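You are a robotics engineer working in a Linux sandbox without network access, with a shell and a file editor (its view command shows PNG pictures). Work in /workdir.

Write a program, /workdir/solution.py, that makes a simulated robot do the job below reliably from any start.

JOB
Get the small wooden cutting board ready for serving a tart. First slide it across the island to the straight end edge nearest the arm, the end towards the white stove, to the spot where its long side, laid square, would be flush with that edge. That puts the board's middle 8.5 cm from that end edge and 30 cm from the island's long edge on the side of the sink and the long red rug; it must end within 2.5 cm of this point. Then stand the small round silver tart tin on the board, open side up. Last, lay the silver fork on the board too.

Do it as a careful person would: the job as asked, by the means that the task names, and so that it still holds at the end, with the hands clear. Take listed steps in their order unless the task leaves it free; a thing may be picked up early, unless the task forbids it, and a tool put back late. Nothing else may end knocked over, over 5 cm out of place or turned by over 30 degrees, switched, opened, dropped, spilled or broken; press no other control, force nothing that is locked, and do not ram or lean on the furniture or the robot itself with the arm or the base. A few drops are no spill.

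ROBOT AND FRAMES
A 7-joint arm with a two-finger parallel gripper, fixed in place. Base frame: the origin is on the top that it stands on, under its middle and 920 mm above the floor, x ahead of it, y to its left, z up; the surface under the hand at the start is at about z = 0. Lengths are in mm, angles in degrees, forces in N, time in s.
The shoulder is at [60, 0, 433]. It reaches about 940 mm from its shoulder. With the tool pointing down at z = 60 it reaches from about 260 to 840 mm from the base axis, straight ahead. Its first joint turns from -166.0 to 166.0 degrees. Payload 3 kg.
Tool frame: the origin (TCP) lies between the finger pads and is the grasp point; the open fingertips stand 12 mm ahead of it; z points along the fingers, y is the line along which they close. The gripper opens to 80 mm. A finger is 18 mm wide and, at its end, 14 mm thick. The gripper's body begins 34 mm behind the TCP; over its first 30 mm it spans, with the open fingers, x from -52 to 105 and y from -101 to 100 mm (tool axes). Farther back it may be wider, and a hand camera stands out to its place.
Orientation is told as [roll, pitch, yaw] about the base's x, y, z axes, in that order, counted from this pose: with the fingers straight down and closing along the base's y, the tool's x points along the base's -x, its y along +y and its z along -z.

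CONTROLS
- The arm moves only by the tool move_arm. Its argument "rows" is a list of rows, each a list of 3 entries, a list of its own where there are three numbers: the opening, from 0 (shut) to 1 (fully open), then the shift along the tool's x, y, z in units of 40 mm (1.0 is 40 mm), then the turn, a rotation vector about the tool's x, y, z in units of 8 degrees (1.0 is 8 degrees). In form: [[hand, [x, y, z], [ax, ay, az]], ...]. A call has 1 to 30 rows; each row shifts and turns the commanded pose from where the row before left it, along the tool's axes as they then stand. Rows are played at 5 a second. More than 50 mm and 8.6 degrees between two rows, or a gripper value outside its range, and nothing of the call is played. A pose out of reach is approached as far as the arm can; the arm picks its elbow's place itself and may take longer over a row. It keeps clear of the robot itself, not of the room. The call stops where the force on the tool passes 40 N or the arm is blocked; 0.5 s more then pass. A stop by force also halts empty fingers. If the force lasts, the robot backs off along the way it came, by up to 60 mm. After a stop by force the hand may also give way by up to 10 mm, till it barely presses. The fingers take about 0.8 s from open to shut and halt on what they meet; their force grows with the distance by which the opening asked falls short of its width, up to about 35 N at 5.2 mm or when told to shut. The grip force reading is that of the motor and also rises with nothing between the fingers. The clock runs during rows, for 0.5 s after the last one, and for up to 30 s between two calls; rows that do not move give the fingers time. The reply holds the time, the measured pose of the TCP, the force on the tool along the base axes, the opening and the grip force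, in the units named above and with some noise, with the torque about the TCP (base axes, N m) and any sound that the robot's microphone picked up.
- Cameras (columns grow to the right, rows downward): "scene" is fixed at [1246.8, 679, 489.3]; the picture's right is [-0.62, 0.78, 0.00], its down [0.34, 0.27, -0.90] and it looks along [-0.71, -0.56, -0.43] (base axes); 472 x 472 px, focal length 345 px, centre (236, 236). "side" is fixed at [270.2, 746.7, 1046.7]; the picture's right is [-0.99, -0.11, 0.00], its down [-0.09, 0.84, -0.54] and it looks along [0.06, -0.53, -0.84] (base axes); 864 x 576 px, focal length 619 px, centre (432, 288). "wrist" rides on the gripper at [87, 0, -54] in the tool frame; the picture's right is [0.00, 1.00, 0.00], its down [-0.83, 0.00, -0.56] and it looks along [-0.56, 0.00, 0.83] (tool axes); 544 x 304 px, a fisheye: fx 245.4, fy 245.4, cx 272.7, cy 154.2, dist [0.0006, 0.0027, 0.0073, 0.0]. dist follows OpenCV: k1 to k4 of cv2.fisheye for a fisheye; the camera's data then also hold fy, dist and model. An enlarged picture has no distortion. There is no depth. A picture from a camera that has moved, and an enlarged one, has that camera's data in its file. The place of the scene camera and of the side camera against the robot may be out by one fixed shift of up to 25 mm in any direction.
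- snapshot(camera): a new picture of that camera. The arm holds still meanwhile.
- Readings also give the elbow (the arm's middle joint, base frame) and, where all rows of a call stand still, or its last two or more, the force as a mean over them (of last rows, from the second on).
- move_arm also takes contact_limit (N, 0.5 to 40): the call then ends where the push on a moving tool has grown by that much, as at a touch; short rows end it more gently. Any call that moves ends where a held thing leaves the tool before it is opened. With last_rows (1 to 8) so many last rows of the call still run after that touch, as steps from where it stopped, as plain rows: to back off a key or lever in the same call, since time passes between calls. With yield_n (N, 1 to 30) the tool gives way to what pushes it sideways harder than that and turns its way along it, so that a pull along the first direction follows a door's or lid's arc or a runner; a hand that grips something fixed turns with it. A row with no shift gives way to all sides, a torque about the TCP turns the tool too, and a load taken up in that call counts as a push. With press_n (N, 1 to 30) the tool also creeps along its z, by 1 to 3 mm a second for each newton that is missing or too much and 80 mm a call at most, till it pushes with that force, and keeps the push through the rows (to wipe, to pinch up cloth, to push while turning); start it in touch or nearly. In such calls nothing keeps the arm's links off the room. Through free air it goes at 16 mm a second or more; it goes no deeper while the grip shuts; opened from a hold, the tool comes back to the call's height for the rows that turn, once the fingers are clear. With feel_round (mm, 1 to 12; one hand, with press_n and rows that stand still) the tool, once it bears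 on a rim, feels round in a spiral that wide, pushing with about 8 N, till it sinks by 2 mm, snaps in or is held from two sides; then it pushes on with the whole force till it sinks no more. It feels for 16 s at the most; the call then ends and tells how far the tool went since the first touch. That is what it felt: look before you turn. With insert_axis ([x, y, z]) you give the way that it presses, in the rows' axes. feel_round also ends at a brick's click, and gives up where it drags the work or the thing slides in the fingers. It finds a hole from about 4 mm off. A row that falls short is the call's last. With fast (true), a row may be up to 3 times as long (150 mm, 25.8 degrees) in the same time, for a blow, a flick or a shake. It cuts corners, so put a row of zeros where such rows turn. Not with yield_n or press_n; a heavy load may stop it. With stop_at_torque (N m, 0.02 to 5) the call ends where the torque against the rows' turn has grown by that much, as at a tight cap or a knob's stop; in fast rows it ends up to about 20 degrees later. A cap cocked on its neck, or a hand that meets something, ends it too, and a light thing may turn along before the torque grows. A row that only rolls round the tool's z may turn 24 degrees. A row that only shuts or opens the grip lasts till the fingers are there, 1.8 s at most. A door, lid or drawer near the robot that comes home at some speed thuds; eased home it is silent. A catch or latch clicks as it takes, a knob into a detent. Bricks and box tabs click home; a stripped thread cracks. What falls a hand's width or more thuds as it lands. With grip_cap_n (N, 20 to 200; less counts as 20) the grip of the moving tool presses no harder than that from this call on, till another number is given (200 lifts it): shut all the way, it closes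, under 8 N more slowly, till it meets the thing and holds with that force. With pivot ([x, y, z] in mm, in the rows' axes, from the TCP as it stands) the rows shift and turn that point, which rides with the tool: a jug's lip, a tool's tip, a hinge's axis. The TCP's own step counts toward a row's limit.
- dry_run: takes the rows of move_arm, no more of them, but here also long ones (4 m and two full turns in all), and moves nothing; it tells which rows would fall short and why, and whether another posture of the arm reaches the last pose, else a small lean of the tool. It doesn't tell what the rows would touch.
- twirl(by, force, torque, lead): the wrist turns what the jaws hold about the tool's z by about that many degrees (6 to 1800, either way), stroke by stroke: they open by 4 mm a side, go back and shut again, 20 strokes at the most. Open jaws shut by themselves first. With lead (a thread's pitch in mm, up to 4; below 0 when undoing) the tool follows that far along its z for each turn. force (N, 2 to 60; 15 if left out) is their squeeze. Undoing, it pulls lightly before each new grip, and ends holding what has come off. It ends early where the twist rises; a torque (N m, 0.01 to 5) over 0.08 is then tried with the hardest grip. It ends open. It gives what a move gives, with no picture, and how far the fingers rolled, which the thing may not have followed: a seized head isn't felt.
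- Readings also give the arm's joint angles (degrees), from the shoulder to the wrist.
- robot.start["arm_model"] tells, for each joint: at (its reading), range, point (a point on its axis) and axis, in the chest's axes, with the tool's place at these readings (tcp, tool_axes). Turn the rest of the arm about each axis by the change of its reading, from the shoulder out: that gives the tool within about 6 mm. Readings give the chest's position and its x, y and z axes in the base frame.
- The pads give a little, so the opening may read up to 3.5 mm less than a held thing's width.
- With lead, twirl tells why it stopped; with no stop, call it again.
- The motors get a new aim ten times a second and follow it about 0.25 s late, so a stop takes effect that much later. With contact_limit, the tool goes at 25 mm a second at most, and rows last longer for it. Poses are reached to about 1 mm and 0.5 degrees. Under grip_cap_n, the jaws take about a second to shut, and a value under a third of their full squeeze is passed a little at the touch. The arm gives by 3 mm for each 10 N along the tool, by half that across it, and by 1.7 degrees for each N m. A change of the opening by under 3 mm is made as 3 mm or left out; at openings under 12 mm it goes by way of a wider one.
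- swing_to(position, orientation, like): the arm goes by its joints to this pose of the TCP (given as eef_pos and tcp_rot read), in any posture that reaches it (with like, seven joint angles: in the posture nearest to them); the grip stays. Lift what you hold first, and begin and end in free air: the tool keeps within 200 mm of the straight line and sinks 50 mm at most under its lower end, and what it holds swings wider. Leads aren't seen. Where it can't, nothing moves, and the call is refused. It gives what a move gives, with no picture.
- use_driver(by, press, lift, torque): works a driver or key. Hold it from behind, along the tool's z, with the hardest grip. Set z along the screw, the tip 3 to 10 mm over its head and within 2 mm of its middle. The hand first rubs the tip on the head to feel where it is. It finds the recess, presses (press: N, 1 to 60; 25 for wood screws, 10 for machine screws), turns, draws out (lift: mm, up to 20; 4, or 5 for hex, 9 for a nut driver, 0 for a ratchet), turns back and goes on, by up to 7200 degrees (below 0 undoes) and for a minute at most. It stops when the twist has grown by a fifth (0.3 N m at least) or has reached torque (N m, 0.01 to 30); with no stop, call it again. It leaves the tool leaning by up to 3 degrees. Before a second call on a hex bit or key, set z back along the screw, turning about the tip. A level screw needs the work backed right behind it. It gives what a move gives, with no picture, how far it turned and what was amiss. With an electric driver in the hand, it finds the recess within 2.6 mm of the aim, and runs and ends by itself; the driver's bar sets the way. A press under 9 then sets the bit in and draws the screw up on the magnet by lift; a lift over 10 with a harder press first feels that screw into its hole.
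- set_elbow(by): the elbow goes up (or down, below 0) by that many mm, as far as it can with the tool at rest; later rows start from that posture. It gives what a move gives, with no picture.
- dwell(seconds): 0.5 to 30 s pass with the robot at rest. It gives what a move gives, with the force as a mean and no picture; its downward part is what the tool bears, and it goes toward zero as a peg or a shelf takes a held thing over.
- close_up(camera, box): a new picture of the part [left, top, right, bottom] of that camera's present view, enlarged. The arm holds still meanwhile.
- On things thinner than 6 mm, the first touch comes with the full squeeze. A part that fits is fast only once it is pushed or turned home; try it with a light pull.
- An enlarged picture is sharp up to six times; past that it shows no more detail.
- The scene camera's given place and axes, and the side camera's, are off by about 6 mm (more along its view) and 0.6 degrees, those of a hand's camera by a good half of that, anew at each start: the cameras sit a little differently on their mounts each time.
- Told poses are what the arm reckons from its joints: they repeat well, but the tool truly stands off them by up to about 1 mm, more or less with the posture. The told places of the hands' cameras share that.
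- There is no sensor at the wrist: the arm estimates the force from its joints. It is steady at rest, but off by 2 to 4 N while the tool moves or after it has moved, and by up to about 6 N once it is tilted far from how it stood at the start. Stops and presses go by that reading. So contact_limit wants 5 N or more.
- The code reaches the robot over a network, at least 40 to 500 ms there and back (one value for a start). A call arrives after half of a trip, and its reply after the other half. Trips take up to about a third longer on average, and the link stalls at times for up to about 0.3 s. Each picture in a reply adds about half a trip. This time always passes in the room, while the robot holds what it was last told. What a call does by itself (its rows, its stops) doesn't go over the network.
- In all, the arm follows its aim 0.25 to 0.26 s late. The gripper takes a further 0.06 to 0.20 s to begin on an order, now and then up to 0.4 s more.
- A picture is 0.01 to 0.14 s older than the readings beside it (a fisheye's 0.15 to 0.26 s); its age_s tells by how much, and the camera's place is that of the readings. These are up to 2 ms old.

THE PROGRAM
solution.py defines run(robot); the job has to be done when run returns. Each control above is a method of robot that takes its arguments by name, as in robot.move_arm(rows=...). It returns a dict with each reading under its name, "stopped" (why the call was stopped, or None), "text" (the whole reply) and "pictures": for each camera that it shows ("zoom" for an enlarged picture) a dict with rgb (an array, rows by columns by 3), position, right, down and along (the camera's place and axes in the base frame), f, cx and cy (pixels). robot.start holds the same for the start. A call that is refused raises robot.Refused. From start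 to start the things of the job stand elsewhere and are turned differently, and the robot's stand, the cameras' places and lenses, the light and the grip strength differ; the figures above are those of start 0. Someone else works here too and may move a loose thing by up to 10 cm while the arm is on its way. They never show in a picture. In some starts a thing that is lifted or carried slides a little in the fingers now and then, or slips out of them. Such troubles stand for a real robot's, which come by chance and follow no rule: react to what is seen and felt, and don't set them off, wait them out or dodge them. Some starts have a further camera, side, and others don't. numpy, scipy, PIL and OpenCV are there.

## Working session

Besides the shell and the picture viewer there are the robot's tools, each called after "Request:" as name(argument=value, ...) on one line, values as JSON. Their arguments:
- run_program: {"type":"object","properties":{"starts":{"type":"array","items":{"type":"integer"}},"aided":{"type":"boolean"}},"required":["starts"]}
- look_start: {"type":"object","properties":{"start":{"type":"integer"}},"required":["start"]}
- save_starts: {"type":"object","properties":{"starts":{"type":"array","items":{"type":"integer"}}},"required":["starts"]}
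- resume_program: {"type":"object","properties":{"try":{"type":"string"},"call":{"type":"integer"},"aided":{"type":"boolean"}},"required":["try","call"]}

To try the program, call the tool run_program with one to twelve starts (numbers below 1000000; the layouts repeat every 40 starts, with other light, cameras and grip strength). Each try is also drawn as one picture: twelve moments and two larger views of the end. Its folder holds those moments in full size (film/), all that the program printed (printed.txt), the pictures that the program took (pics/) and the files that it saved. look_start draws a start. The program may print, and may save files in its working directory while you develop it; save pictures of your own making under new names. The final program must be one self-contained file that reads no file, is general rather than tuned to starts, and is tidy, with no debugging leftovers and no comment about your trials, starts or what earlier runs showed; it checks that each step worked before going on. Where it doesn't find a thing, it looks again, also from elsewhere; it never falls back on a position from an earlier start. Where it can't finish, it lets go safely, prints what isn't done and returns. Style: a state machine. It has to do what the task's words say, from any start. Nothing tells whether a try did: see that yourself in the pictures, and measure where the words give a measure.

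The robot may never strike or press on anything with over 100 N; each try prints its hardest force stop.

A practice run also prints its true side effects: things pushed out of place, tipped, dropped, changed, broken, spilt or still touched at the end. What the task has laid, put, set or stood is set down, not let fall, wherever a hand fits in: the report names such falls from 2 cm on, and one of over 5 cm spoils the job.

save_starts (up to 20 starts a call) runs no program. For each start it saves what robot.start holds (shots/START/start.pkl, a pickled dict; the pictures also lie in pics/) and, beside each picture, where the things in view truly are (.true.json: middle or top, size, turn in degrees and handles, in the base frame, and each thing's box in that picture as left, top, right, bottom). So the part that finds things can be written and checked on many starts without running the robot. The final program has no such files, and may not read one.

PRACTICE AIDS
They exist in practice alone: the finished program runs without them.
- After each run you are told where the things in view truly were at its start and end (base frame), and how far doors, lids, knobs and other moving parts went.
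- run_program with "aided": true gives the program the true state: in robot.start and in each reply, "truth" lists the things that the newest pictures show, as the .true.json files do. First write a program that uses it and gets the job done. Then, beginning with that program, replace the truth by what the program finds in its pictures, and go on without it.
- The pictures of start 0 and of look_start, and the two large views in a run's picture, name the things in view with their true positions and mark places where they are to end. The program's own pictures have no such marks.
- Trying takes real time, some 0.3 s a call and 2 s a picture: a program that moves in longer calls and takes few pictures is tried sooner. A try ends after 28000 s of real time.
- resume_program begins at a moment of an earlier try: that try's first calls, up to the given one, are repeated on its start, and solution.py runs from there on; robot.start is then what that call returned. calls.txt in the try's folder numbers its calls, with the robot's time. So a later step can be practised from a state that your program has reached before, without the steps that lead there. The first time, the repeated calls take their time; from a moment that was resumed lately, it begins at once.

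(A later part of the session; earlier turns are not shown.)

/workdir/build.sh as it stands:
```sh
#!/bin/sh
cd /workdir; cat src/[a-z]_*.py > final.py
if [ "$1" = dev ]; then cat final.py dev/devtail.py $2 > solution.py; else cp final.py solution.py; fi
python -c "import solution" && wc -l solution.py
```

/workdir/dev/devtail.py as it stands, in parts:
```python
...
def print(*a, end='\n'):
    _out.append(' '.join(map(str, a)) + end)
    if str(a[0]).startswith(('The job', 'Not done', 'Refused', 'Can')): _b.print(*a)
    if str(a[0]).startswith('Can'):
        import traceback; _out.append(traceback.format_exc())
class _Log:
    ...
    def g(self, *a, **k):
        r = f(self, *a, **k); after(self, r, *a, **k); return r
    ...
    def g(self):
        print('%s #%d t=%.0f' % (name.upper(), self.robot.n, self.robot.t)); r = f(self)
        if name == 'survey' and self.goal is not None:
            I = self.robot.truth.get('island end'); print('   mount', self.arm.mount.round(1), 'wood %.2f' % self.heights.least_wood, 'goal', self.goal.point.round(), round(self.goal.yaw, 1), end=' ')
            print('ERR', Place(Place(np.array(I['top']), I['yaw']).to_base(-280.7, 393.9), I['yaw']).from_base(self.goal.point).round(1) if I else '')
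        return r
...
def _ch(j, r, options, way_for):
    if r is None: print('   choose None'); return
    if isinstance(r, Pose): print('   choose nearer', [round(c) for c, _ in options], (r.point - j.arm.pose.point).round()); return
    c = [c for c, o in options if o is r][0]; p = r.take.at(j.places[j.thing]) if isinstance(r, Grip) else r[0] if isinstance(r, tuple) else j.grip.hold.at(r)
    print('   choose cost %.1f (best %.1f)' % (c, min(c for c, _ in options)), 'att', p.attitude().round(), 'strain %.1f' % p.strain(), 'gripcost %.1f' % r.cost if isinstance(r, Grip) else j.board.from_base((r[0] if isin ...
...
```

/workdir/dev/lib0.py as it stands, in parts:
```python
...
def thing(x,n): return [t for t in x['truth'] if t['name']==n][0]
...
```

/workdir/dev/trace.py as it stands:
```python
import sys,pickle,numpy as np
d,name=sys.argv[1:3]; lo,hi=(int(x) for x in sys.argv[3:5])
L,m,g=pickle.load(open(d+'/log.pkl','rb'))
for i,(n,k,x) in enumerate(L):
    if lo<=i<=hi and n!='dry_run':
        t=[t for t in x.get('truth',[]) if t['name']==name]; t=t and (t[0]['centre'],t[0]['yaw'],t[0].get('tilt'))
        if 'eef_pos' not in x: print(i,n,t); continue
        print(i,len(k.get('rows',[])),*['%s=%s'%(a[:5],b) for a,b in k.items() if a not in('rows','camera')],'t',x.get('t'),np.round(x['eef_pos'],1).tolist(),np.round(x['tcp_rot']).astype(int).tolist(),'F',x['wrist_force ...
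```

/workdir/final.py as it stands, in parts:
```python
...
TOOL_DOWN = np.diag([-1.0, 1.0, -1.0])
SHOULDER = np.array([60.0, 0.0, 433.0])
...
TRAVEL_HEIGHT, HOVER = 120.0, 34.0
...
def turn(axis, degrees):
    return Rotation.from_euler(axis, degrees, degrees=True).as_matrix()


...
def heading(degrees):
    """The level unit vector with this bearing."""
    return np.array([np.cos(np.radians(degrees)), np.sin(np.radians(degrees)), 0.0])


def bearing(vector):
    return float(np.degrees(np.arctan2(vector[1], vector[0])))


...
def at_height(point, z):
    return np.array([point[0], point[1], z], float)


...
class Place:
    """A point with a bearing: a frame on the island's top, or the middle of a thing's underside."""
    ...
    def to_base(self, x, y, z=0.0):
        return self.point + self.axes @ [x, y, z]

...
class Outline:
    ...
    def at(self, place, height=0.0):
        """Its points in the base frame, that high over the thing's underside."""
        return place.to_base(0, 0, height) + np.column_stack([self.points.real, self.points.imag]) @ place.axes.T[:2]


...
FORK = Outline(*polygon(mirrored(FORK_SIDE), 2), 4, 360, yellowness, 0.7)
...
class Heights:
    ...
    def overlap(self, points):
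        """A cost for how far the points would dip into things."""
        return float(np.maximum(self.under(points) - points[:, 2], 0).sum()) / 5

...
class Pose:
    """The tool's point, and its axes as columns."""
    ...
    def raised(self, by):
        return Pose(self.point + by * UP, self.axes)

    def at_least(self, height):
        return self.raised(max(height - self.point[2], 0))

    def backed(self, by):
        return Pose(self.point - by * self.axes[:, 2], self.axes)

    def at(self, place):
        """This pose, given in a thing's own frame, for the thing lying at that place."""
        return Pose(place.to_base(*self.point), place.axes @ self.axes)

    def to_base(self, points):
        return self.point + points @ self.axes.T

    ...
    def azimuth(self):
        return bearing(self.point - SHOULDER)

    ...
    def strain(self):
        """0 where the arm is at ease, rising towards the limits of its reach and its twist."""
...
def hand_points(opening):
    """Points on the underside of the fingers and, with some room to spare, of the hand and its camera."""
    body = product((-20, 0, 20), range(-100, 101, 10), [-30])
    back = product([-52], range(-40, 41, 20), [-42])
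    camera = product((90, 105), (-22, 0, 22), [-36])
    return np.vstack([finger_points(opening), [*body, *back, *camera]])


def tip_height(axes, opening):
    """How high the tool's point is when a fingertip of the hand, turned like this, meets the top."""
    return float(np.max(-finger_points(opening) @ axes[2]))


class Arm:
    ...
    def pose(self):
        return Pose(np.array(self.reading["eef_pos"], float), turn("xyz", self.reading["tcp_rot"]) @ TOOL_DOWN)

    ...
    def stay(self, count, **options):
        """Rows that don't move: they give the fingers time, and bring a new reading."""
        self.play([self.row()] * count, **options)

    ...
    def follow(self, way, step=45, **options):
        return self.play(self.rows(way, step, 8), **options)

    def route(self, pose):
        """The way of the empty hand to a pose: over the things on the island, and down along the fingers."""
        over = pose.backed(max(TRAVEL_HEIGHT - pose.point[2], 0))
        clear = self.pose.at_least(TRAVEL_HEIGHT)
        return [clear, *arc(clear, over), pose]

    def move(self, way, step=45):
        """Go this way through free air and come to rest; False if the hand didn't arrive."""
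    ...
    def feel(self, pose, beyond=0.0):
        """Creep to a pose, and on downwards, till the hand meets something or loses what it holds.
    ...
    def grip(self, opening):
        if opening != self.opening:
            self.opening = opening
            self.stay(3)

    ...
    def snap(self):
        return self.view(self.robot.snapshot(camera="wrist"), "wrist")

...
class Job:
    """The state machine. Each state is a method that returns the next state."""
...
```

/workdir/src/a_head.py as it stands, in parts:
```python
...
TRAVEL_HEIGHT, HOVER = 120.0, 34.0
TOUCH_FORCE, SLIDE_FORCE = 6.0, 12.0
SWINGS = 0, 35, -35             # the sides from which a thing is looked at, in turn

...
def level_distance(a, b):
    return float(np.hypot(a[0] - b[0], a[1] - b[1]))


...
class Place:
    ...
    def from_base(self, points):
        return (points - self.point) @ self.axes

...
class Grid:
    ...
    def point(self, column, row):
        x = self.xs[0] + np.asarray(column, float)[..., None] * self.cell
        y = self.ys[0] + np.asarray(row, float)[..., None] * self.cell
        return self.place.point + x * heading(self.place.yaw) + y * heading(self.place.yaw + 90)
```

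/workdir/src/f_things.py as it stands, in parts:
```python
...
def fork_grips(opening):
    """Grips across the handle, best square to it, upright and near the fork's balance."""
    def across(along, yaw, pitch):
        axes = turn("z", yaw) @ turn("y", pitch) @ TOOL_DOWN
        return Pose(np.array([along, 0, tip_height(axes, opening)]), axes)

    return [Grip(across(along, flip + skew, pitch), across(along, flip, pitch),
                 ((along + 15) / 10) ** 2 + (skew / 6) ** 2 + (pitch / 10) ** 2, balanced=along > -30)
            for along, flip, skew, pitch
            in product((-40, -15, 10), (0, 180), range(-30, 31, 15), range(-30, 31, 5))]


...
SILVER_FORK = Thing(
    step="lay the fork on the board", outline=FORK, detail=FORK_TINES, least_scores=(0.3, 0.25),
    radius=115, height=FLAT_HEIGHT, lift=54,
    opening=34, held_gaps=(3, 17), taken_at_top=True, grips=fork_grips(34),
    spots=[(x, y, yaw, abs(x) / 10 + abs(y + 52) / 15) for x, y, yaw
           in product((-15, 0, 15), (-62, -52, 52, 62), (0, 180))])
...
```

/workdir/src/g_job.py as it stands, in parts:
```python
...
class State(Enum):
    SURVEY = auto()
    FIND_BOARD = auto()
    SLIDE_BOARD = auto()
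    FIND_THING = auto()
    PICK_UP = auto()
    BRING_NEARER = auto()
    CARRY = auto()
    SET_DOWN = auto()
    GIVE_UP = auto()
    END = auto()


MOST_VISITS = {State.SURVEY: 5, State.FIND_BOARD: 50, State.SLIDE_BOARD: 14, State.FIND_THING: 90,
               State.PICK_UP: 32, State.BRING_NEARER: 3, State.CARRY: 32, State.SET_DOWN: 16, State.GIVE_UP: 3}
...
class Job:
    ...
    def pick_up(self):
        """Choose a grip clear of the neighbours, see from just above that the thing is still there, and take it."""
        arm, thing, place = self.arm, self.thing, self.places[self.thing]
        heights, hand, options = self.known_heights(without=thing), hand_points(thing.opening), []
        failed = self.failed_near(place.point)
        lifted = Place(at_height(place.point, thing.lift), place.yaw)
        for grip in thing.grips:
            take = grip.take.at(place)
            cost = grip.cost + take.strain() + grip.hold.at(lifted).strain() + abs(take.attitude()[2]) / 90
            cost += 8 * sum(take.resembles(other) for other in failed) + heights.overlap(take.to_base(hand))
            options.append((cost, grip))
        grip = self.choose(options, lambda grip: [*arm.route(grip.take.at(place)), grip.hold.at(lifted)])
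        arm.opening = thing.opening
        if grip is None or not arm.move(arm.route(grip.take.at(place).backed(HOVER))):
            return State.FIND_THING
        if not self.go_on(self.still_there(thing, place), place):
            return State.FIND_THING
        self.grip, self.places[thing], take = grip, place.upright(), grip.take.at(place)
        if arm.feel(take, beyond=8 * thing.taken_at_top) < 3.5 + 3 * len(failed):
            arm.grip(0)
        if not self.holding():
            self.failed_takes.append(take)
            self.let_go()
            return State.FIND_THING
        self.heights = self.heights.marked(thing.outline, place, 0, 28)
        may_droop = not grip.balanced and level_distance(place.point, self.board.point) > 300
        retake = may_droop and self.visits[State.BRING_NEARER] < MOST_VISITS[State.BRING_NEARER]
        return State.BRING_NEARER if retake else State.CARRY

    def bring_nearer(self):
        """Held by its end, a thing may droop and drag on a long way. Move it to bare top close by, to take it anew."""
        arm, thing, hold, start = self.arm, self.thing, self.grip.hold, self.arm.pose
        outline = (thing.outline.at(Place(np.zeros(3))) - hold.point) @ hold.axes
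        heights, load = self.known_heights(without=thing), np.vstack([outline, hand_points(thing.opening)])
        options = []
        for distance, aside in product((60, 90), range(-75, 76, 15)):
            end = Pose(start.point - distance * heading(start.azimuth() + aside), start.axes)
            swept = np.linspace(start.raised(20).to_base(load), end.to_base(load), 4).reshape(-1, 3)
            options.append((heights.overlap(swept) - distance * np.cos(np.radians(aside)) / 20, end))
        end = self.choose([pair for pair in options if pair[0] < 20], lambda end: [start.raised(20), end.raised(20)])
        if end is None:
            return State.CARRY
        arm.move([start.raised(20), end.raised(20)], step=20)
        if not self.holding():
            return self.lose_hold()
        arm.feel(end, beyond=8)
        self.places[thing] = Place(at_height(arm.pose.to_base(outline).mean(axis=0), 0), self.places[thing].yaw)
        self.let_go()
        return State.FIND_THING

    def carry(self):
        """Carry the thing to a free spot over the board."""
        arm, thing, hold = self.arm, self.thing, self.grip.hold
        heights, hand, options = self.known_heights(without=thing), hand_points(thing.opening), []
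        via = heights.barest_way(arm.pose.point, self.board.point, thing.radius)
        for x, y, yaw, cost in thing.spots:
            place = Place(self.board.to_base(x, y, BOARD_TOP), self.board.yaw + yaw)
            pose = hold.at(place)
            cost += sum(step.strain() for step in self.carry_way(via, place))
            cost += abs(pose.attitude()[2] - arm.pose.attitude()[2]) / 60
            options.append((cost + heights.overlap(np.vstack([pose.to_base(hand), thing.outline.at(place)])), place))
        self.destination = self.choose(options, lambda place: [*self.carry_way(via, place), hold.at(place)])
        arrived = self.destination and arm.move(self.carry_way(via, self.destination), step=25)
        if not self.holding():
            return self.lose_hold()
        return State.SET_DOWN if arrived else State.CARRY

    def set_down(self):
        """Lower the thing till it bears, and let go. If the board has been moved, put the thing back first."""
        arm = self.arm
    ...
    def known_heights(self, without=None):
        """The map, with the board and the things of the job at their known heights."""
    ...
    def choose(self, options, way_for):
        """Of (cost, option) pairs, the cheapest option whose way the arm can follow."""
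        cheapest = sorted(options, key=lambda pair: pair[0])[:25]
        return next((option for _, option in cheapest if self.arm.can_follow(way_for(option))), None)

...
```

```bash
cd /workdir; cat > dev/drag.py <<'E'

def _go(job):
    arm, log = job.arm, job.robot
    def truth():
        arm.snap(); t = log.truth['silver fork']; return Place(at_height(t['centre'], 0), t['yaw'])
    arm.move([arm.pose.at_least(150)])
    for n, (along, force, way) in enumerate([(-78, 10, 135), (-60, 10, 60), (-60, 10, 180), (-30, 6, 20), (-70, 15, 150), (20, 10, -20)]):
        f = truth(); p = f.to_base(along, 0); ax = turn('z', bearing(p - SHOULDER)) @ turn('y', -30) @ TOOL_DOWN
        start = Pose(at_height(p, tip_height(ax, 0) + 3), ax); arm.opening = 0
        ok = arm.move(arm.route(start.backed(HOVER))); h = arm.feel(start, beyond=8); s1 = arm.reading['stopped']
        arm.stay(3, press_n=force); p0 = arm.pose.point
        arm.follow([Pose(p0 + 50 * heading(way), ax)], step=10, press_n=force); s2 = arm.reading['stopped']; F = arm.reading['wrist_force']; p1 = arm.pose.point
        arm.move([arm.pose.backed(100)]); g = truth()
        _b.print(n, ok, round(h, 1), 'hand', (p1 - p0).round(), 'fork pt', (g.to_base(along, 0) - p).round(), g.point, g.yaw, F, str(s1)[:50], str(s2)[:70])
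Job.run = _go
E
./build.sh dev dev/drag.py; sed -n 78,83p runs/030_start230/calls.txt
```

```text
1309 solution.py
78 130.9 s snapshot
79 133.7 s move_arm
80 133.8 s snapshot
81 134.9 s close_up
82 135.3 s dry_run
83 135.4 s dry_run
```

Request:
resume_program(try="030_start230", call=81, aided=true)

```text
start 230: the program ran to its end; ended at 205 s after 48 calls; force stops 0; side effects: none; picture: runs/032_start230/film.png
truly, at the start (base frame, mm): bread board middle [182.0, 390.0, 11.0], turned -45.0 degrees; island end top [389.0, 92.0, 0.0], turned -45.0 degrees; tart tin middle [835.0, -36.0, 12.0], turned 117.0 degrees; silver fork middle [887.0, -135.0, 5.0], turned 42.0 degrees; dish cloth middle [469.0, 170.0, 1.0], its own corners [[304.0, 161.0, 1.0], [472.0, 8.0, 1.0], [627.0, 177.0, 1.0], [459.0, 330.0, 1.0]], 100% lying open; top island drawer middle [160.0, 406.0, -174.0], slid to 0.0 (shut 0.0, open 390.0); wooden spoon middle [672.0, 64.0, 4.0], turned 40.0 degrees
truly, at the end (base frame, mm): bread board middle [468.0, 570.0, 11.0], turned -44.0 degrees; island end top [389.0, 92.0, 0.0], turned -45.0 degrees; tart tin middle [449.0, 611.0, 34.0], turned -174.0 degrees; silver fork middle [889.0, -81.0, 5.0], turned 41.0 degrees; walnut middle [789.0, 65.0, 13.0], turned -52.0 degrees; walnut middle [867.0, 115.0, 13.0], turned -46.0 degrees; silver soup spoon middle [707.0, -212.0, 4.0], turned -40.0 degrees; wooden spoon middle [672.0, 64.0, 4.0], turned 40.0 degrees; walnut middle [591.0, -119.0, 13.0], turned -58.0 degrees; cake plate middle [539.0, -313.0, 17.0], turned -45.0 degrees; cake plate middle [539.0, -312.0, 10.0], turned -45.0 degrees
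truly, parts that move: top island drawer slides from 0 (shut) to 390 (open) mm: 0 at the start, 0 to 0 on the way, 0 at the end; second island drawer slides from 0 (shut) to 390 (open) mm: 0 at the start, 0 to 0 on the way, 0 at the end
0 True -0.2 hand [-26.  30.  -0.] fork pt [-26.  32.   0.] [ 894. -152.    0.] 41.0 [3.8, -5.3, 19.7] stopped in row 17: the force on the tool changed b None
1 True -0.4 hand [25. 42.  0.] fork pt [26. 41.  0.] [ 920. -111.    0.] 41.0 [0.1, -3.9, 7.8] stopped in row 17: the force on the tool changed b None
2 True -0.1 hand [-39.  -1.  -0.] fork pt [-35.  -1.   0.] [ 885. -112.    0.] 41.0 [6.2, 1.2, 20.0] stopped in row 16: the force on the tool changed b None
3 True 0.0 hand [33. 13.  0.] fork pt [29. 10.  0.] [ 914. -102.    0.] 42.0 [-0.9, -0.1, -0.5] stopped in row 17: the force on the tool changed b None
4 True -0.1 hand [-30.  21.  -0.] fork pt [-44.  26.   0.] [871. -77.   0.] 41.0 [6.8, -5.3, 25.5] stopped in row 17: the force on the tool changed b None
5 True -0.2 hand [12. -4.  0.] fork pt [18. -4.  0.] [889. -81.   0.] 41.0 [-3.5, 0.9, 6.6] stopped in row 16: the force on the tool changed b None
```

```bash
cd /workdir; python - <<'E'
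import re
def sub(p,a,b):
    s=open(p).read(); assert s.count(a)==1,(p,a,s.count(a)); open(p,'w').write(s.replace(a,b))
g='src/g_job.py'; s=open(g).read()
a=s.index('        may_droop = not'); b=s.index('    def carry(self)')
s=s[:a]+'''        return State.CARRY

    def draw_nearer(self):
        """The fork lies too far out for a grip at its balance: press the shut fingers on it and draw it over bare top."""
        arm, place = self.arm, self.places[SILVER_FORK]
        heights, options = self.known_heights(without=SILVER_FORK), []
        for along, aside, distance in product((-75, -40, 0, 50), range(-75, 76, 15), (50, 80)):
            spot = place.to_base(along, 0, FORK.height)
            axes = turn("z", bearing(spot - SHOULDER) + 180) @ turn("y", 30) @ TOOL_DOWN
            start = Pose(spot, axes).raised(tip_height(axes, 0))
            shift = -distance * heading(start.azimuth() + aside)
            moving = np.vstack([FORK.at(place), start.to_base(hand_points(0))])
            clutter = heights.overlap(np.linspace(moving, moving + shift, 4).reshape(-1, 3))
            if clutter < 25:
                gain = distance * np.cos(np.radians(aside))
                options.append((clutter + start.strain() - gain / 10, (start, Pose(start.point + shift, axes))))
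        stroke = self.choose(options, lambda stroke: [*arm.route(stroke[0]), stroke[1]])
        if stroke is None:
            return State.FIND_THING
        start, end = stroke
        arm.opening = 0
        if arm.move(arm.route(start.backed(HOVER))) and abs(height := arm.feel(start, beyond=8)) < 5:
            arm.follow([pose.raised(height - PRESS_DEPTH) for pose in stroke], step=10)
            self.places[SILVER_FORK] = Place(place.point + end.point - start.point, place.yaw)
        arm.move([arm.pose.raised(50)])
        return State.FIND_THING

'''+s[b:]
s=s.replace('BRING_NEARER','DRAW_NEARER'); open(g,'w').write(s)
sub(g,'''        arm.opening = thing.opening
        if grip is None or''','''        far_out = thing is SILVER_FORK and level_distance(place.point, SHOULDER) > 760 and not place.point[2]
        if far_out and not (grip and grip.balanced) and self.visits[State.DRAW_NEARER] < MOST_VISITS[State.DRAW_NEARER]:
            return State.DRAW_NEARER
        arm.opening = thing.opening
        if grip is None or''')
sub(g,'State.DRAW_NEARER: 3','State.DRAW_NEARER: 4')
sub('src/a_head.py','BRING_NEARER','DRAW_NEARER')
sub('src/a_head.py','TOUCH_FORCE, SLIDE_FORCE = 6.0, 12.0','TOUCH_FORCE, SLIDE_FORCE = 6.0, 12.0\nPRESS_DEPTH = 4.0               # the arm gives by this much under a light press')
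sub('src/f_things.py','range(-30, 31, 15), range(-30, 31, 5))]','(-15, 0, 15), range(-30, 31, 5))]')
sub('dev/devtail.py','''    if isinstance(r, Pose): print('   choose nearer', [round(c) for c, _ in options], (r.point - j.arm.pose.point).round()); return''',
'''    if isinstance(r, tuple) and r[0].point[2] < 28: print('   choose nearer', sorted(round(c) for c, _ in options)[:8], len(options), j.places[SILVER_FORK].from_base(r[0].point).round(), (r[1].point - r[0].point).round()); return''')
E
./build.sh dev; sed -n '/def pick_up/,/def draw_nearer/p' src/g_job.py
```

```text
1300 solution.py
    def pick_up(self):
        """Choose a grip clear of the neighbours, see from just above that the thing is still there, and take it."""
        arm, thing, place = self.arm, self.thing, self.places[self.thing]
        heights, hand, options = self.known_heights(without=thing), hand_points(thing.opening), []
        failed = self.failed_near(place.point)
        lifted = Place(at_height(place.point, thing.lift), place.yaw)
        for grip in thing.grips:
            take = grip.take.at(place)
            cost = grip.cost + take.strain() + grip.hold.at(lifted).strain() + abs(take.attitude()[2]) / 90
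            cost += 8 * sum(take.resembles(other) for other in failed) + heights.overlap(take.to_base(hand))
            options.append((cost, grip))
        grip = self.choose(options, lambda grip: [*arm.route(grip.take.at(place)), grip.hold.at(lifted)])
        far_out = thing is SILVER_FORK and level_distance(place.point, SHOULDER) > 760 and not place.point[2]
        if far_out and not (grip and grip.balanced) and self.visits[State.DRAW_NEARER] < MOST_VISITS[State.DRAW_NEARER]:
            return State.DRAW_NEARER
        arm.opening = thing.opening
        if grip is None or not arm.move(arm.route(grip.take.at(place).backed(HOVER))):
            return State.FIND_THING
        if not self.go_on(self.still_there(thing, place), place):
            return State.FIND_THING
        self.grip, self.places[thing], take = grip, place.upright(), grip.take.at(place)
        if arm.feel(take, beyond=8 * thing.taken_at_top) < 3.5 + 3 * len(failed):
            arm.grip(0)
        if not self.holding():
            self.failed_takes.append(take)
            self.let_go()
            return State.FIND_THING
        self.heights = self.heights.marked(thing.outline, place, 0, 28)
        return State.CARRY

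    def draw_nearer(self):
```

Request:
run_program(starts=[230,110,71,73], aided=true)

```text
start 230: the program ran to its end; ended at 292 s after 1001 calls; force stops 0; side effects: none; picture: runs/033_start230/film.png
truly, at the start (base frame, mm): bread board middle [182.0, 390.0, 11.0], turned -45.0 degrees; island end top [389.0, 92.0, 0.0], turned -45.0 degrees; tart tin middle [835.0, -36.0, 12.0], turned 117.0 degrees; silver fork middle [887.0, -135.0, 5.0], turned 42.0 degrees; dish cloth middle [469.0, 170.0, 1.0], its own corners [[304.0, 161.0, 1.0], [472.0, 8.0, 1.0], [627.0, 177.0, 1.0], [459.0, 330.0, 1.0]], 100% lying open; top island drawer middle [160.0, 406.0, -174.0], slid to 0.0 (shut 0.0, open 390.0); wooden spoon middle [672.0, 64.0, 4.0], turned 40.0 degrees
truly, at the end (base frame, mm): bread board middle [469.0, 571.0, 11.0], turned -45.0 degrees; island end top [389.0, 92.0, 0.0], turned -45.0 degrees; tart tin middle [451.0, 612.0, 34.0], turned -177.0 degrees; silver fork middle [921.0, -220.0, 5.0], turned 40.0 degrees; silver soup spoon middle [707.0, -212.0, 4.0], turned -40.0 degrees; walnut middle [591.0, -119.0, 13.0], turned -58.0 degrees; walnut middle [789.0, 65.0, 13.0], turned -52.0 degrees; walnut middle [867.0, 115.0, 13.0], turned -46.0 degrees; wooden spoon middle [672.0, 64.0, 4.0], turned 40.0 degrees; cake plate middle [539.0, -313.0, 17.0], turned -45.0 degrees; cake plate middle [539.0, -312.0, 10.0], turned -45.0 degrees
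truly, parts that move: top island drawer slides from 0 (shut) to 390 (open) mm: 0 at the start, 0 to 0 on the way, 0 at the end; second island drawer slides from 0 (shut) to 390 (open) mm: 0 at the start, 0 to 0 on the way, 0 at the end
Not done: lay the fork on the board.

start 110: the program ran to its end; ended at 353 s after 172 calls; force stops 0; side effects: none; picture: runs/033_start110/film.png
truly, at the start (base frame, mm): bread board middle [182.0, 390.0, 11.0], turned -45.0 degrees; island end top [389.0, 92.0, 0.0], turned -45.0 degrees; tart tin middle [835.0, -36.0, 12.0], turned 117.0 degrees; silver fork middle [887.0, -135.0, 5.0], turned 42.0 degrees; dish cloth middle [469.0, 170.0, 1.0], its own corners [[304.0, 161.0, 1.0], [472.0, 8.0, 1.0], [627.0, 177.0, 1.0], [459.0, 330.0, 1.0]], 100% lying open
truly, at the end (base frame, mm): bread board middle [468.0, 567.0, 11.0], turned -46.0 degrees; island end top [389.0, 92.0, 0.0], turned -45.0 degrees; tart tin middle [450.0, 606.0, 34.0], turned -149.0 degrees; silver fork middle [432.0, 528.0, 27.0], turned 134.0 degrees; dish cloth middle [469.0, 170.0, 1.0], its own corners [[304.0, 161.0, 1.0], [472.0, 8.0, 1.0], [627.0, 177.0, 1.0], [459.0, 330.0, 1.0]], 100% lying open
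truly, parts that move: top island drawer slides from 0 (shut) to 390 (open) mm: 0 at the start, 0 to 0 on the way, 0 at the end; second island drawer slides from 0 (shut) to 390 (open) mm: 0 at the start, 0 to 0 on the way, 0 at the end
The job is done.

start 71: the program ran to its end; ended at 188 s after 106 calls; force stops 0; side effects: none; picture: runs/033_start71/film.png
truly, at the start (base frame, mm): bread board middle [49.0, 380.0, 11.0], turned -45.0 degrees; island end top [354.0, 127.0, 0.0], turned -45.0 degrees; tart tin middle [730.0, -12.0, 12.0], turned -153.0 degrees; silver fork middle [899.0, -70.0, 5.0], turned 33.0 degrees; walnut middle [556.0, -84.0, 13.0], turned -58.0 degrees; silver soup spoon middle [672.0, -177.0, 4.0], turned -40.0 degrees; cake plate middle [504.0, -277.0, 17.0], turned -45.0 degrees; cake plate middle [504.0, -277.0, 10.0], turned -45.0 degrees; wooden spoon middle [636.0, 99.0, 4.0], turned 40.0 degrees; walnut middle [754.0, 101.0, 13.0], turned -52.0 degrees; dish cloth middle [434.0, 206.0, 1.0], its own corners [[268.0, 196.0, 1.0], [436.0, 44.0, 1.0], [591.0, 212.0, 1.0], [423.0, 365.0, 1.0]], 100% lying open; knob middle [149.0, -205.0, 275.0], turned -45.0 degrees; walnut middle [831.0, 151.0, 13.0], turned -46.0 degrees; kitchen roll middle [149.0, -205.0, 125.0], turned -45.0 degrees
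truly, at the end (base frame, mm): bread board middle [435.0, 603.0, 11.0], turned -46.0 degrees; island end top [354.0, 127.0, 0.0], turned -45.0 degrees; tart tin middle [422.0, 650.0, 34.0], turned -103.0 degrees; silver fork middle [402.0, 563.0, 27.0], turned 135.0 degrees; dish cloth middle [434.0, 206.0, 1.0], its own corners [[268.0, 196.0, 1.0], [436.0, 44.0, 1.0], [591.0, 212.0, 1.0], [423.0, 365.0, 1.0]], 100% lying open
truly, parts that move: top island drawer slides from 0 (shut) to 390 (open) mm: 0 at the start, 0 to 0 on the way, 0 at the end; bowl drawer slides from 0 (shut) to 390 (open) mm: 0 at the start, 0 to 0 on the way, 0 at the end; second island drawer slides from 0 (shut) to 390 (open) mm: 0 at the start, 0 to 0 on the way, 0 at the end
The job is done.

start 73: the program ran to its end; ended at 191 s after 95 calls; force stops 0; side effects: none; picture: runs/033_start73/film.png
truly, at the start (base frame, mm): bread board middle [235.0, 489.0, 11.0], turned -45.0 degrees; island end top [354.0, 127.0, 0.0], turned -45.0 degrees; tart tin middle [809.0, -92.0, 12.0], turned -70.0 degrees; silver fork middle [890.0, 25.0, 5.0], turned -52.0 degrees; dish cloth middle [434.0, 206.0, 1.0], its own corners [[268.0, 196.0, 1.0], [436.0, 44.0, 1.0], [591.0, 212.0, 1.0], [423.0, 365.0, 1.0]], 100% lying open
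truly, at the end (base frame, mm): bread board middle [435.0, 608.0, 11.0], turned -45.0 degrees; island end top [354.0, 127.0, 0.0], turned -45.0 degrees; tart tin middle [416.0, 653.0, 34.0], turned 8.0 degrees; silver fork middle [398.0, 572.0, 27.0], turned 134.0 degrees; dish cloth middle [434.0, 206.0, 1.0], its own corners [[268.0, 196.0, 1.0], [436.0, 44.0, 1.0], [591.0, 212.0, 1.0], [423.0, 365.0, 1.0]], 100% lying open
truly, parts that move: second island drawer slides from 0 (shut) to 390 (open) mm: 0 at the start, 0 to 0 on the way, 0 at the end
The job is done.
```

```bash
cd /workdir; for s in 230 110 71 73; do echo "== $s"; sed -n '/examine silver/,$p' runs/033_start$s/dev.txt | grep -v -e '^FIND_' -e board_in -e 'examine tart' -e 'grip 30' -e '   via' -e 'dry:' | cut -c1-150 | head -26; done; grep -A12 -m1 DRAW_NEARER runs/033_start230/dev.txt | cut -c1-200; python dev/trace.py runs/033_start71 'silver fork' 72 86 | cut -c1-200
```

```text
== 230
   examine silver fork s0.58 at [794, -200, 0] yaw 86 ERR 4.0 / -0.9 (tilt 0) 0
PICK_UP #75 t=128
   choose cost 52.8 (best 52.8) att [ 18. -24.  37.] strain 5.2 gripcost 21.5
DRAW_NEARER #76 t=128
   choose nearer [-6, -6, -5, -5, -5, -5, -4, -4] 55 [-40.  -0.  19.] [-78.  16.   0.]
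   feel -4.3 q [-23, 86, 17, 54, -40, 15, -158]
   examine silver fork s0.74 at [879, -239, 0] yaw 84 ERR 1.9 / -0.9 (tilt 0) 0
PICK_UP #85 t=152
   choose None
DRAW_NEARER #110 t=152
   choose None
   examine silver fork s0.67 at [878, -237, 0] yaw 84 ERR 3.3 / -0.9 (tilt 0) 0
PICK_UP #138 t=158
   choose None
DRAW_NEARER #163 t=158
   choose None
   examine silver fork s0.67 at [878, -238, 0] yaw 84 ERR 2.3 / -0.6 (tilt 0) 0
PICK_UP #191 t=165
   choose None
DRAW_NEARER #216 t=165
   choose None
   examine silver fork s0.67 at [878, -239, 0] yaw 84 ERR 1.6 / -0.6 (tilt 0) 0
PICK_UP #244 t=170
   choose None
   examine silver fork s0.67 at [878, -238, 0] yaw 84 ERR 2.2 / -0.7 (tilt 0) 0
PICK_UP #272 t=175
== 110
   examine silver fork s0.76 at [792, -201, 0] yaw 87 ERR 1.1 / -0.5 (tilt 0) 0
PICK_UP #104 t=206
   choose cost 50.1 (best 50.1) att [ 18. -24.  38.] strain 3.4 gripcost 21.5
DRAW_NEARER #105 t=206
   choose nearer [-6, -6, -6, -5, -4, -4, -4, -4] 54 [-40.   0.  19.] [-78.  16.   0.]
   feel -1.0 q [-25, 85, 19, 56, -46, 14, -154]
   examine silver fork s0.85 at [729, -244, 0] yaw 86 ERR 1.4 / -0.7 (tilt 0) 0
PICK_UP #114 t=233
   choose cost 0.6 (best 0.6) att [ 0.  0. 51.] strain 0.1 gripcost 0.0
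   feel 0.2 q [-13, 78, 5, 55, -6, 48, -49]
   grip 0 gap 10.3 force 23.3
CARRY #119 t=246
   choose cost 0.5 (best 0.5) att [ 0.  0. 80.] strain 0.0 [ -0. -52.  22.]
      #121 move_arm stopped: stopped in row 4: the held thing left the tool; the commanded pose is now the measured one | z 66.0 F [-0.4, 1.1, 0.7] ga
   MOVE FAILED [ 795. -122.   66.] [441. 518.  66.] [-12.9, 67.2, 5.0, 66.9, -6.6, 46.0, -48.2]
   examine silver fork s0.85 at [729, -247, 0] yaw 86 ERR 1.4 / 0.1 (tilt 0) 0
PICK_UP #132 t=270
   choose cost 0.6 (best 0.6) att [ 0.  0. 51.] strain 0.0 gripcost 0.0
   feel 0.2 q [-13, 77, 5, 56, -7, 47, -48]
   grip 0 gap 10.3 force 22.8
CARRY #137 t=283
   choose cost 0.5 (best 0.5) att [ 0.  0. 80.] strain 0.0 [  0. -52.  22.]
      #139 move_arm stopped: stopped in row 5: the held thing left the tool; the commanded pose is now the measured one | z 66.3 F [0.4, 1.4, 1.9] gap
   MOVE FAILED [ 783. -109.   66.] [441. 518.  66.] [-12.6, 64.3, 5.5, 72.6, -7.7, 43.5, -47.5]
   examine silver fork s0.86 at [723, -246, 0] yaw 90 ERR 2.5 / -0.6 (tilt 0) 0
PICK_UP #150 t=306
== 71
   examine silver fork s0.75 at [809, -145, 0] yaw 78 ERR 5.1 / -0.0 (tilt 0) 0
PICK_UP #75 t=127
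   choose cost 22.4 (best 22.4) att [ 10. -23.  24.] strain 3.3 gripcost 18.8
DRAW_NEARER #76 t=127
   choose nearer [-6, -6, -6, -6, -6, -6, -5, -5] 88 [-75.  -0.  19.] [-79.  11.   0.]
   feel -0.4 q [-22, 79, 15, 66, -51, 10, -146]
   examine silver fork s0.84 at [748, -192, 0] yaw 78 ERR 3.7 / 0.2 (tilt 0) 0
PICK_UP #85 t=151
   choose cost 0.7 (best 0.7) att [ 3. -4. 38.] strain 0.0 gripcost 0.2
   feel 1.1 q [-10, 76, 6, 59, -4, 41, -38]
   grip 0 gap 9.9 force 34.1
CARRY #90 t=161
   choose cost 0.6 (best 0.6) att [ 5. -1. 77.] strain 0.0 [  0. -52.  22.]
SET_DOWN #93 t=170
   feel 0.9 q [34, 61, 25, 93, -33, 32, -60]
   examine silver fork s0.85 at [5, -53, 22] yaw -180 ERR 4.1 / 0.1 (tilt 0) 0
The job is done.
end t=187 calls 106
== 73
   examine silver fork s0.83 at [734, -87, 0] yaw -7 ERR 1.1 / -0.1 (tilt 0) 0
PICK_UP #63 t=120
   choose cost 25.3 (best 25.3) att [-20. -23. 139.] strain 1.8 gripcost 21.5
DRAW_NEARER #64 t=120
   choose nearer [-5, -4, -3, -3, -2, -2, -2, -1] 50 [-40.  -0.  19.] [-66. -45.   0.]
   feel -0.9 q [-6, 82, 12, 59, -34, 11, -159]
   examine silver fork s0.83 at [720, -163, 0] yaw -6 ERR 1.6 / 0.0 (tilt 0) 0
PICK_UP #73 t=146
   choose cost 0.8 (best 0.8) att [ -4.  -3. -50.] strain 0.0 gripcost 0.2
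   feel 0.4 q [12, 79, -20, 57, 22, 44, 44]
   grip 0 gap 10.1 force 41.2
CARRY #78 t=158
   choose cost 2.1 (best 2.1) att [ 5. -1. 77.] strain 0.0 [ -0. -52.  22.]
SET_DOWN #82 t=170
   feel 0.2 q [37, 61, 21, 93, -27, 31, -64]
   examine silver fork s0.85 at [-4, -49, 22] yaw 179 ERR 2.8 / -0.5 (tilt 0) 0
The job is done.
end t=189 calls 95
DRAW_NEARER #76 t=128
   choose nearer [-6, -6, -5, -5, -5, -5, -4, -4] 55 [-40.  -0.  19.] [-78.  16.   0.]
   feel -4.3 q [-23, 86, 17, 54, -40, 15, -158]
FIND_THING #82 t=146
   examine silver fork s0.74 at [879, -239, 0] yaw 84 ERR 1.9 / -0.9 (tilt 0) 0
PICK_UP #85 t=152
      dry: would fall short: row 5, 6 (row 5: the arm is stretched; short by 62.0 mm and 0.0 degrees; no clear posture reaches the last pose from here)
      dry: would fall short: row 5, 6 (row 5: the arm is stretched; short by 78.0 mm and 0.0 degrees; no clear posture reaches the last pose from here)
      dry: would fall short: row 4, 5, 6 (row 4: the arm is stretched; short by 6.0 mm and 2.0 degrees; no clear posture reaches the last pose from here)
      dry: would fall short: row 5, 6 (row 5: the arm is stretched; short by 102.0 mm and 0.0 degrees; no clear posture reaches the last pose from here)
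      dry: would fall short: row 4, 5, 6 (row 4: the arm is stretched; short by 23.0 mm and 6.0 degrees; no clear posture reaches the last pose from here)
      dry: would fall short: row 5, 6 (row 5: the arm is stretched; short by 82.0 mm and 0.0 degrees; no clear posture reaches the last pose from here)
      dry: would fall short: row 11, 12, 13 (row 11: joint 2, 7 at its end (1 is at the shoulder); short by 4.0 mm and 4.0 degrees; no clear posture reaches the last pose from here)
72 25 t 125.7 [859.8, -63.9, 233.6] [0, -4, -4] F [-0.9, -0.8, -1.3] gap 79.7 ([899.0, -70.0, 5.0], 33.0, 0)
73 3 t 126.9 [856.3, -65.4, 231.5] [0, -3, -5] F [-0.9, -0.8, -1.3] gap 79.7 ([899.0, -70.0, 5.0], 33.0, 0)
74 snapshot ([899.0, -70.0, 5.0], 33.0, 0)
75 close_up ([899.0, -70.0, 5.0], 33.0, 0)
78 29 t 135.6 [822.9, -107.3, 48.4] [0, 30, 172] F [-0.2, 0.4, -2.6] gap 0.0 ([899.0, -70.0, 5.0], 33.0, 0)
79 17 conta=6.0 t 139.4 [837.9, -108.0, 18.5] [0, 30, 172] F [-0.2, 2.0, -2.6] gap 0.0 ([900.0, -70.0, 5.0], 33.0, 0)
80 10 t 141.9 [763.7, -97.2, 18.3] [0, 31, 172] F [2.1, -0.1, 5.3] gap 0.0 ([826.0, -59.0, 5.0], 33.0, 0)
81 4 t 143.3 [761.3, -97.1, 63.2] [0, 30, 172] F [-2.3, 0.5, -2.4] gap 0.0 ([824.0, -59.0, 5.0], 33.0, 0)
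82 3 t 144.5 [764.2, -97.3, 68.7] [0, 30, 172] F [-2.4, -1.2, -3.4] gap 0.0 ([824.0, -59.0, 5.0], 33.0, 0)
83 29 t 150.8 [819.8, -55.6, 218.6] [0, 5, -4] F [-2.9, 0.0, -1.0] gap 80.0 ([824.0, -59.0, 5.0], 33.0, 0)
84 snapshot ([824.0, -59.0, 5.0], 33.0, 0)
85 close_up ([824.0, -59.0, 5.0], 33.0, 0)
```

```bash
cd /workdir; python - <<'E'
def sub(p,a,b):
    s=open(p).read(); assert s.count(a)==1,(p,a,s.count(a)); open(p,'w').write(s.replace(a,b))
g='src/g_job.py'
sub(g,'product((-75, -40, 0, 50), range(-75, 76, 15), (50, 80))','product((-60, -88, -20, 20, 55), range(-75, 76, 15), (50, 80))')
sub(g,'turn("y", 30) @ TOOL_DOWN','turn("y", 35) @ TOOL_DOWN')
E
./build.sh dev
```

```text
1300 solution.py
```

Request:
run_program(starts=[230,70,151,210,211,212,213,214], aided=true)

```text
start 230: the program ran to its end; ended at 217 s after 124 calls; force stops 0; side effects: none; picture: runs/034_start230/film.png
truly, at the start (base frame, mm): bread board middle [182.0, 390.0, 11.0], turned -45.0 degrees; island end top [389.0, 92.0, 0.0], turned -45.0 degrees; tart tin middle [835.0, -36.0, 12.0], turned 117.0 degrees; silver fork middle [887.0, -135.0, 5.0], turned 42.0 degrees; dish cloth middle [469.0, 170.0, 1.0], its own corners [[304.0, 161.0, 1.0], [472.0, 8.0, 1.0], [627.0, 177.0, 1.0], [459.0, 330.0, 1.0]], 100% lying open; top island drawer middle [160.0, 406.0, -174.0], slid to 0.0 (shut 0.0, open 390.0); wooden spoon middle [672.0, 64.0, 4.0], turned 40.0 degrees
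truly, at the end (base frame, mm): bread board middle [468.0, 573.0, 11.0], turned -45.0 degrees; island end top [389.0, 92.0, 0.0], turned -45.0 degrees; tart tin middle [449.0, 611.0, 34.0], turned -174.0 degrees; silver fork middle [434.0, 532.0, 27.0], turned 136.0 degrees; dish cloth middle [469.0, 170.0, 1.0], its own corners [[304.0, 161.0, 1.0], [472.0, 8.0, 1.0], [627.0, 177.0, 1.0], [459.0, 330.0, 1.0]], 100% lying open
truly, parts that move: top island drawer slides from 0 (shut) to 390 (open) mm: 0 at the start, 0 to 0 on the way, 0 at the end; second island drawer slides from 0 (shut) to 390 (open) mm: 0 at the start, 0 to 0 on the way, 0 at the end
The job is done.

start 70: the program ran to its end; ended at 201 s after 113 calls; force stops 0; side effects: none; picture: runs/034_start70/film.png
truly, at the start (base frame, mm): bread board middle [182.0, 390.0, 11.0], turned -45.0 degrees; island end top [389.0, 92.0, 0.0], turned -45.0 degrees; tart tin middle [835.0, -36.0, 12.0], turned 117.0 degrees; silver fork middle [887.0, -135.0, 5.0], turned 42.0 degrees; dish cloth middle [469.0, 170.0, 1.0], its own corners [[304.0, 161.0, 1.0], [472.0, 8.0, 1.0], [627.0, 177.0, 1.0], [459.0, 330.0, 1.0]], 100% lying open; wooden spoon middle [672.0, 64.0, 4.0], turned 40.0 degrees; walnut middle [591.0, -119.0, 13.0], turned -58.0 degrees; walnut middle [789.0, 65.0, 13.0], turned -52.0 degrees; walnut middle [867.0, 115.0, 13.0], turned -46.0 degrees
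truly, at the end (base frame, mm): bread board middle [466.0, 569.0, 11.0], turned -45.0 degrees; island end top [389.0, 92.0, 0.0], turned -45.0 degrees; tart tin middle [448.0, 610.0, 34.0], turned -176.0 degrees; silver fork middle [432.0, 529.0, 27.0], turned 136.0 degrees; dish cloth middle [469.0, 170.0, 1.0], its own corners [[304.0, 161.0, 1.0], [472.0, 8.0, 1.0], [627.0, 177.0, 1.0], [459.0, 330.0, 1.0]], 100% lying open
truly, parts that move: second island drawer slides from 0 (shut) to 390 (open) mm: 0 at the start, 0 to 0 on the way, 0 at the end
The job is done.

start 151: the program ran to its end; ended at 193 s after 104 calls; force stops 0; side effects: none; picture: runs/034_start151/film.png
truly, at the start (base frame, mm): bread board middle [49.0, 380.0, 11.0], turned -45.0 degrees; island end top [354.0, 127.0, 0.0], turned -45.0 degrees; tart tin middle [730.0, -12.0, 12.0], turned -153.0 degrees; silver fork middle [899.0, -70.0, 5.0], turned 33.0 degrees; walnut middle [556.0, -84.0, 13.0], turned -58.0 degrees; wooden spoon middle [636.0, 99.0, 4.0], turned 40.0 degrees; walnut middle [754.0, 101.0, 13.0], turned -52.0 degrees; silver soup spoon middle [672.0, -177.0, 4.0], turned -40.0 degrees; dish cloth middle [434.0, 206.0, 1.0], its own corners [[268.0, 196.0, 1.0], [436.0, 44.0, 1.0], [591.0, 212.0, 1.0], [423.0, 365.0, 1.0]], 100% lying open; cake plate middle [504.0, -277.0, 17.0], turned -45.0 degrees; cake plate middle [504.0, -277.0, 10.0], turned -45.0 degrees; walnut middle [831.0, 151.0, 13.0], turned -46.0 degrees
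truly, at the end (base frame, mm): bread board middle [433.0, 607.0, 11.0], turned -45.0 degrees; island end top [354.0, 127.0, 0.0], turned -45.0 degrees; tart tin middle [415.0, 654.0, 34.0], turned -101.0 degrees; silver fork middle [400.0, 567.0, 27.0], turned 136.0 degrees; dish cloth middle [434.0, 206.0, 1.0], its own corners [[268.0, 196.0, 1.0], [436.0, 44.0, 1.0], [591.0, 212.0, 1.0], [423.0, 365.0, 1.0]], 100% lying open
truly, parts that move: bowl drawer slides from 0 (shut) to 390 (open) mm: 0 at the start, 0 to 0 on the way, 0 at the end; second island drawer slides from 0 (shut) to 390 (open) mm: 0 at the start, 0 to 0 on the way, 0 at the end
The job is done.

start 210: the program ran to its end; ended at 275 s after 139 calls; force stops 0; side effects: none; picture: runs/034_start210/film.png
truly, at the start (base frame, mm): bread board middle [376.0, 571.0, 11.0], turned -45.0 degrees; island end top [354.0, 127.0, 0.0], turned -45.0 degrees; tart tin middle [810.0, -82.0, 12.0], turned -144.0 degrees; silver fork middle [707.0, -127.0, 5.0], turned -49.0 degrees; dish cloth middle [434.0, 206.0, 1.0], its own corners [[268.0, 196.0, 1.0], [436.0, 44.0, 1.0], [591.0, 212.0, 1.0], [423.0, 365.0, 1.0]], 100% lying open
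truly, at the end (base frame, mm): bread board middle [436.0, 606.0, 11.0], turned -45.0 degrees; island end top [354.0, 127.0, 0.0], turned -45.0 degrees; tart tin middle [410.0, 646.0, 34.0], turned -52.0 degrees; silver fork middle [400.0, 564.0, 27.0], turned 136.0 degrees; dish cloth middle [434.0, 206.0, 1.0], its own corners [[268.0, 196.0, 1.0], [436.0, 44.0, 1.0], [591.0, 212.0, 1.0], [423.0, 365.0, 1.0]], 100% lying open
The job is done.

start 211: the program ran to its end; ended at 181 s after 85 calls; force stops 0; side effects: none; picture: runs/034_start211/film.png
truly, at the start (base frame, mm): bread board middle [274.0, 609.0, 11.0], turned -45.0 degrees; island end top [389.0, 92.0, 0.0], turned -45.0 degrees; tart tin middle [842.0, -118.0, 12.0], turned 151.0 degrees; silver fork middle [747.0, -147.0, 5.0], turned 136.0 degrees; dish cloth middle [469.0, 170.0, 1.0], its own corners [[304.0, 161.0, 1.0], [472.0, 8.0, 1.0], [627.0, 177.0, 1.0], [459.0, 329.0, 1.0]], 100% lying open; wooden spoon middle [672.0, 64.0, 4.0], turned 40.0 degrees
truly, at the end (base frame, mm): bread board middle [467.0, 572.0, 11.0], turned -45.0 degrees; island end top [389.0, 92.0, 0.0], turned -45.0 degrees; tart tin middle [445.0, 613.0, 34.0], turned -153.0 degrees; silver fork middle [442.0, 523.0, 27.0], turned -44.0 degrees; dish cloth middle [469.0, 170.0, 1.0], its own corners [[304.0, 161.0, 1.0], [472.0, 8.0, 1.0], [627.0, 177.0, 1.0], [459.0, 329.0, 1.0]], 100% lying open
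truly, parts that move: top island drawer slides from 0 (shut) to 390 (open) mm: 0 at the start, 0 to 0 on the way, 0 at the end; second island drawer slides from 0 (shut) to 390 (open) mm: 0 at the start, 0 to 0 on the way, 0 at the end
The job is done.

start 212: the program ran to its end; ended at 158 s after 88 calls; force stops 0; side effects: none; picture: runs/034_start212/film.png
truly, at the start (base frame, mm): bread board middle [291.0, 576.0, 11.0], turned -45.0 degrees; island end top [354.0, 127.0, 0.0], turned -45.0 degrees; tart tin middle [873.0, 63.0, 12.0], turned -45.0 degrees; silver fork middle [871.0, -79.0, 5.0], turned -30.0 degrees; dish cloth middle [434.0, 205.0, 1.0], its own corners [[268.0, 196.0, 1.0], [436.0, 43.0, 1.0], [592.0, 212.0, 1.0], [424.0, 365.0, 1.0]], 100% lying open
truly, at the end (base frame, mm): bread board middle [435.0, 606.0, 11.0], turned -45.0 degrees; island end top [354.0, 127.0, 0.0], turned -45.0 degrees; tart tin middle [414.0, 647.0, 34.0], turned 18.0 degrees; silver fork middle [398.0, 568.0, 27.0], turned 134.0 degrees; dish cloth middle [434.0, 205.0, 1.0], its own corners [[268.0, 196.0, 1.0], [436.0, 43.0, 1.0], [592.0, 212.0, 1.0], [424.0, 365.0, 1.0]], 100% lying open
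truly, parts that move: top island drawer slides from 0 (shut) to 390 (open) mm: 0 at the start, 0 to 0 on the way, 0 at the end; second island drawer slides from 0 (shut) to 390 (open) mm: 0 at the start, 0 to 0 on the way, 0 at the end
The job is done.

start 213: the program ran to its end; ended at 193 s after 88 calls; force stops 0; side effects: none; picture: runs/034_start213/film.png
truly, at the start (base frame, mm): bread board middle [114.0, 496.0, 11.0], turned -45.0 degrees; island end top [318.0, 92.0, 0.0], turned -45.0 degrees; tart tin middle [870.0, -14.0, 12.0], turned -116.0 degrees; silver fork middle [672.0, -162.0, 5.0], turned -49.0 degrees; dish cloth middle [399.0, 170.0, 1.0], its own corners [[233.0, 161.0, 1.0], [401.0, 8.0, 1.0], [556.0, 177.0, 1.0], [388.0, 330.0, 1.0]], 100% lying open; top island drawer middle [89.0, 406.0, -174.0], slid to 0.0 (shut 0.0, open 390.0)
truly, at the end (base frame, mm): bread board middle [399.0, 576.0, 11.0], turned -44.0 degrees; island end top [318.0, 92.0, 0.0], turned -45.0 degrees; tart tin middle [379.0, 615.0, 34.0], turned -52.0 degrees; silver fork middle [365.0, 536.0, 27.0], turned 134.0 degrees; dish cloth middle [399.0, 170.0, 1.0], its own corners [[233.0, 161.0, 1.0], [401.0, 8.0, 1.0], [556.0, 177.0, 1.0], [388.0, 330.0, 1.0]], 100% lying open
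truly, parts that move: top island drawer slides from 0 (shut) to 390 (open) mm: 0 at the start, 0 to 0 on the way, 0 at the end; second island drawer slides from 0 (shut) to 390 (open) mm: 0 at the start, 0 to 0 on the way, 0 at the end
The job is done.

start 214: the program ran to its end; ended at 151 s after 83 calls; force stops 0; side effects: none; picture: runs/034_start214/film.png
truly, at the start (base frame, mm): bread board middle [397.0, 318.0, 11.0], turned -90.0 degrees; island end top [190.0, -110.0, 0.0], turned -90.0 degrees; tart tin middle [608.0, -631.0, 12.0], turned 20.0 degrees; silver fork middle [389.0, -593.0, 5.0], turned -101.0 degrees; dish cloth middle [302.0, -112.0, 1.0], its own corners [[178.0, -1.0, 1.0], [189.0, -228.0, 1.0], [418.0, -218.0, 1.0], [407.0, 8.0, 1.0]], 100% lying open; top island drawer middle [250.0, 274.0, -174.0], slid to 0.0 (shut 0.0, open 390.0)
truly, at the end (base frame, mm): bread board middle [586.0, 176.0, 11.0], turned -89.0 degrees; island end top [190.0, -110.0, 0.0], turned -90.0 degrees; tart tin middle [603.0, 218.0, 34.0], turned 88.0 degrees; silver fork middle [535.0, 170.0, 27.0], turned 92.0 degrees; dish cloth middle [302.0, -112.0, 1.0], its own corners [[178.0, -1.0, 1.0], [189.0, -228.0, 1.0], [418.0, -218.0, 1.0], [407.0, 8.0, 1.0]], 100% lying open
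truly, parts that move: top island drawer slides from 0 (shut) to 390 (open) mm: 0 at the start, 0 to 0 on the way, 0 at the end; second island drawer slides from 0 (shut) to 390 (open) mm: 0 at the start, 0 to 0 on the way, 0 at the end
The job is done.
```

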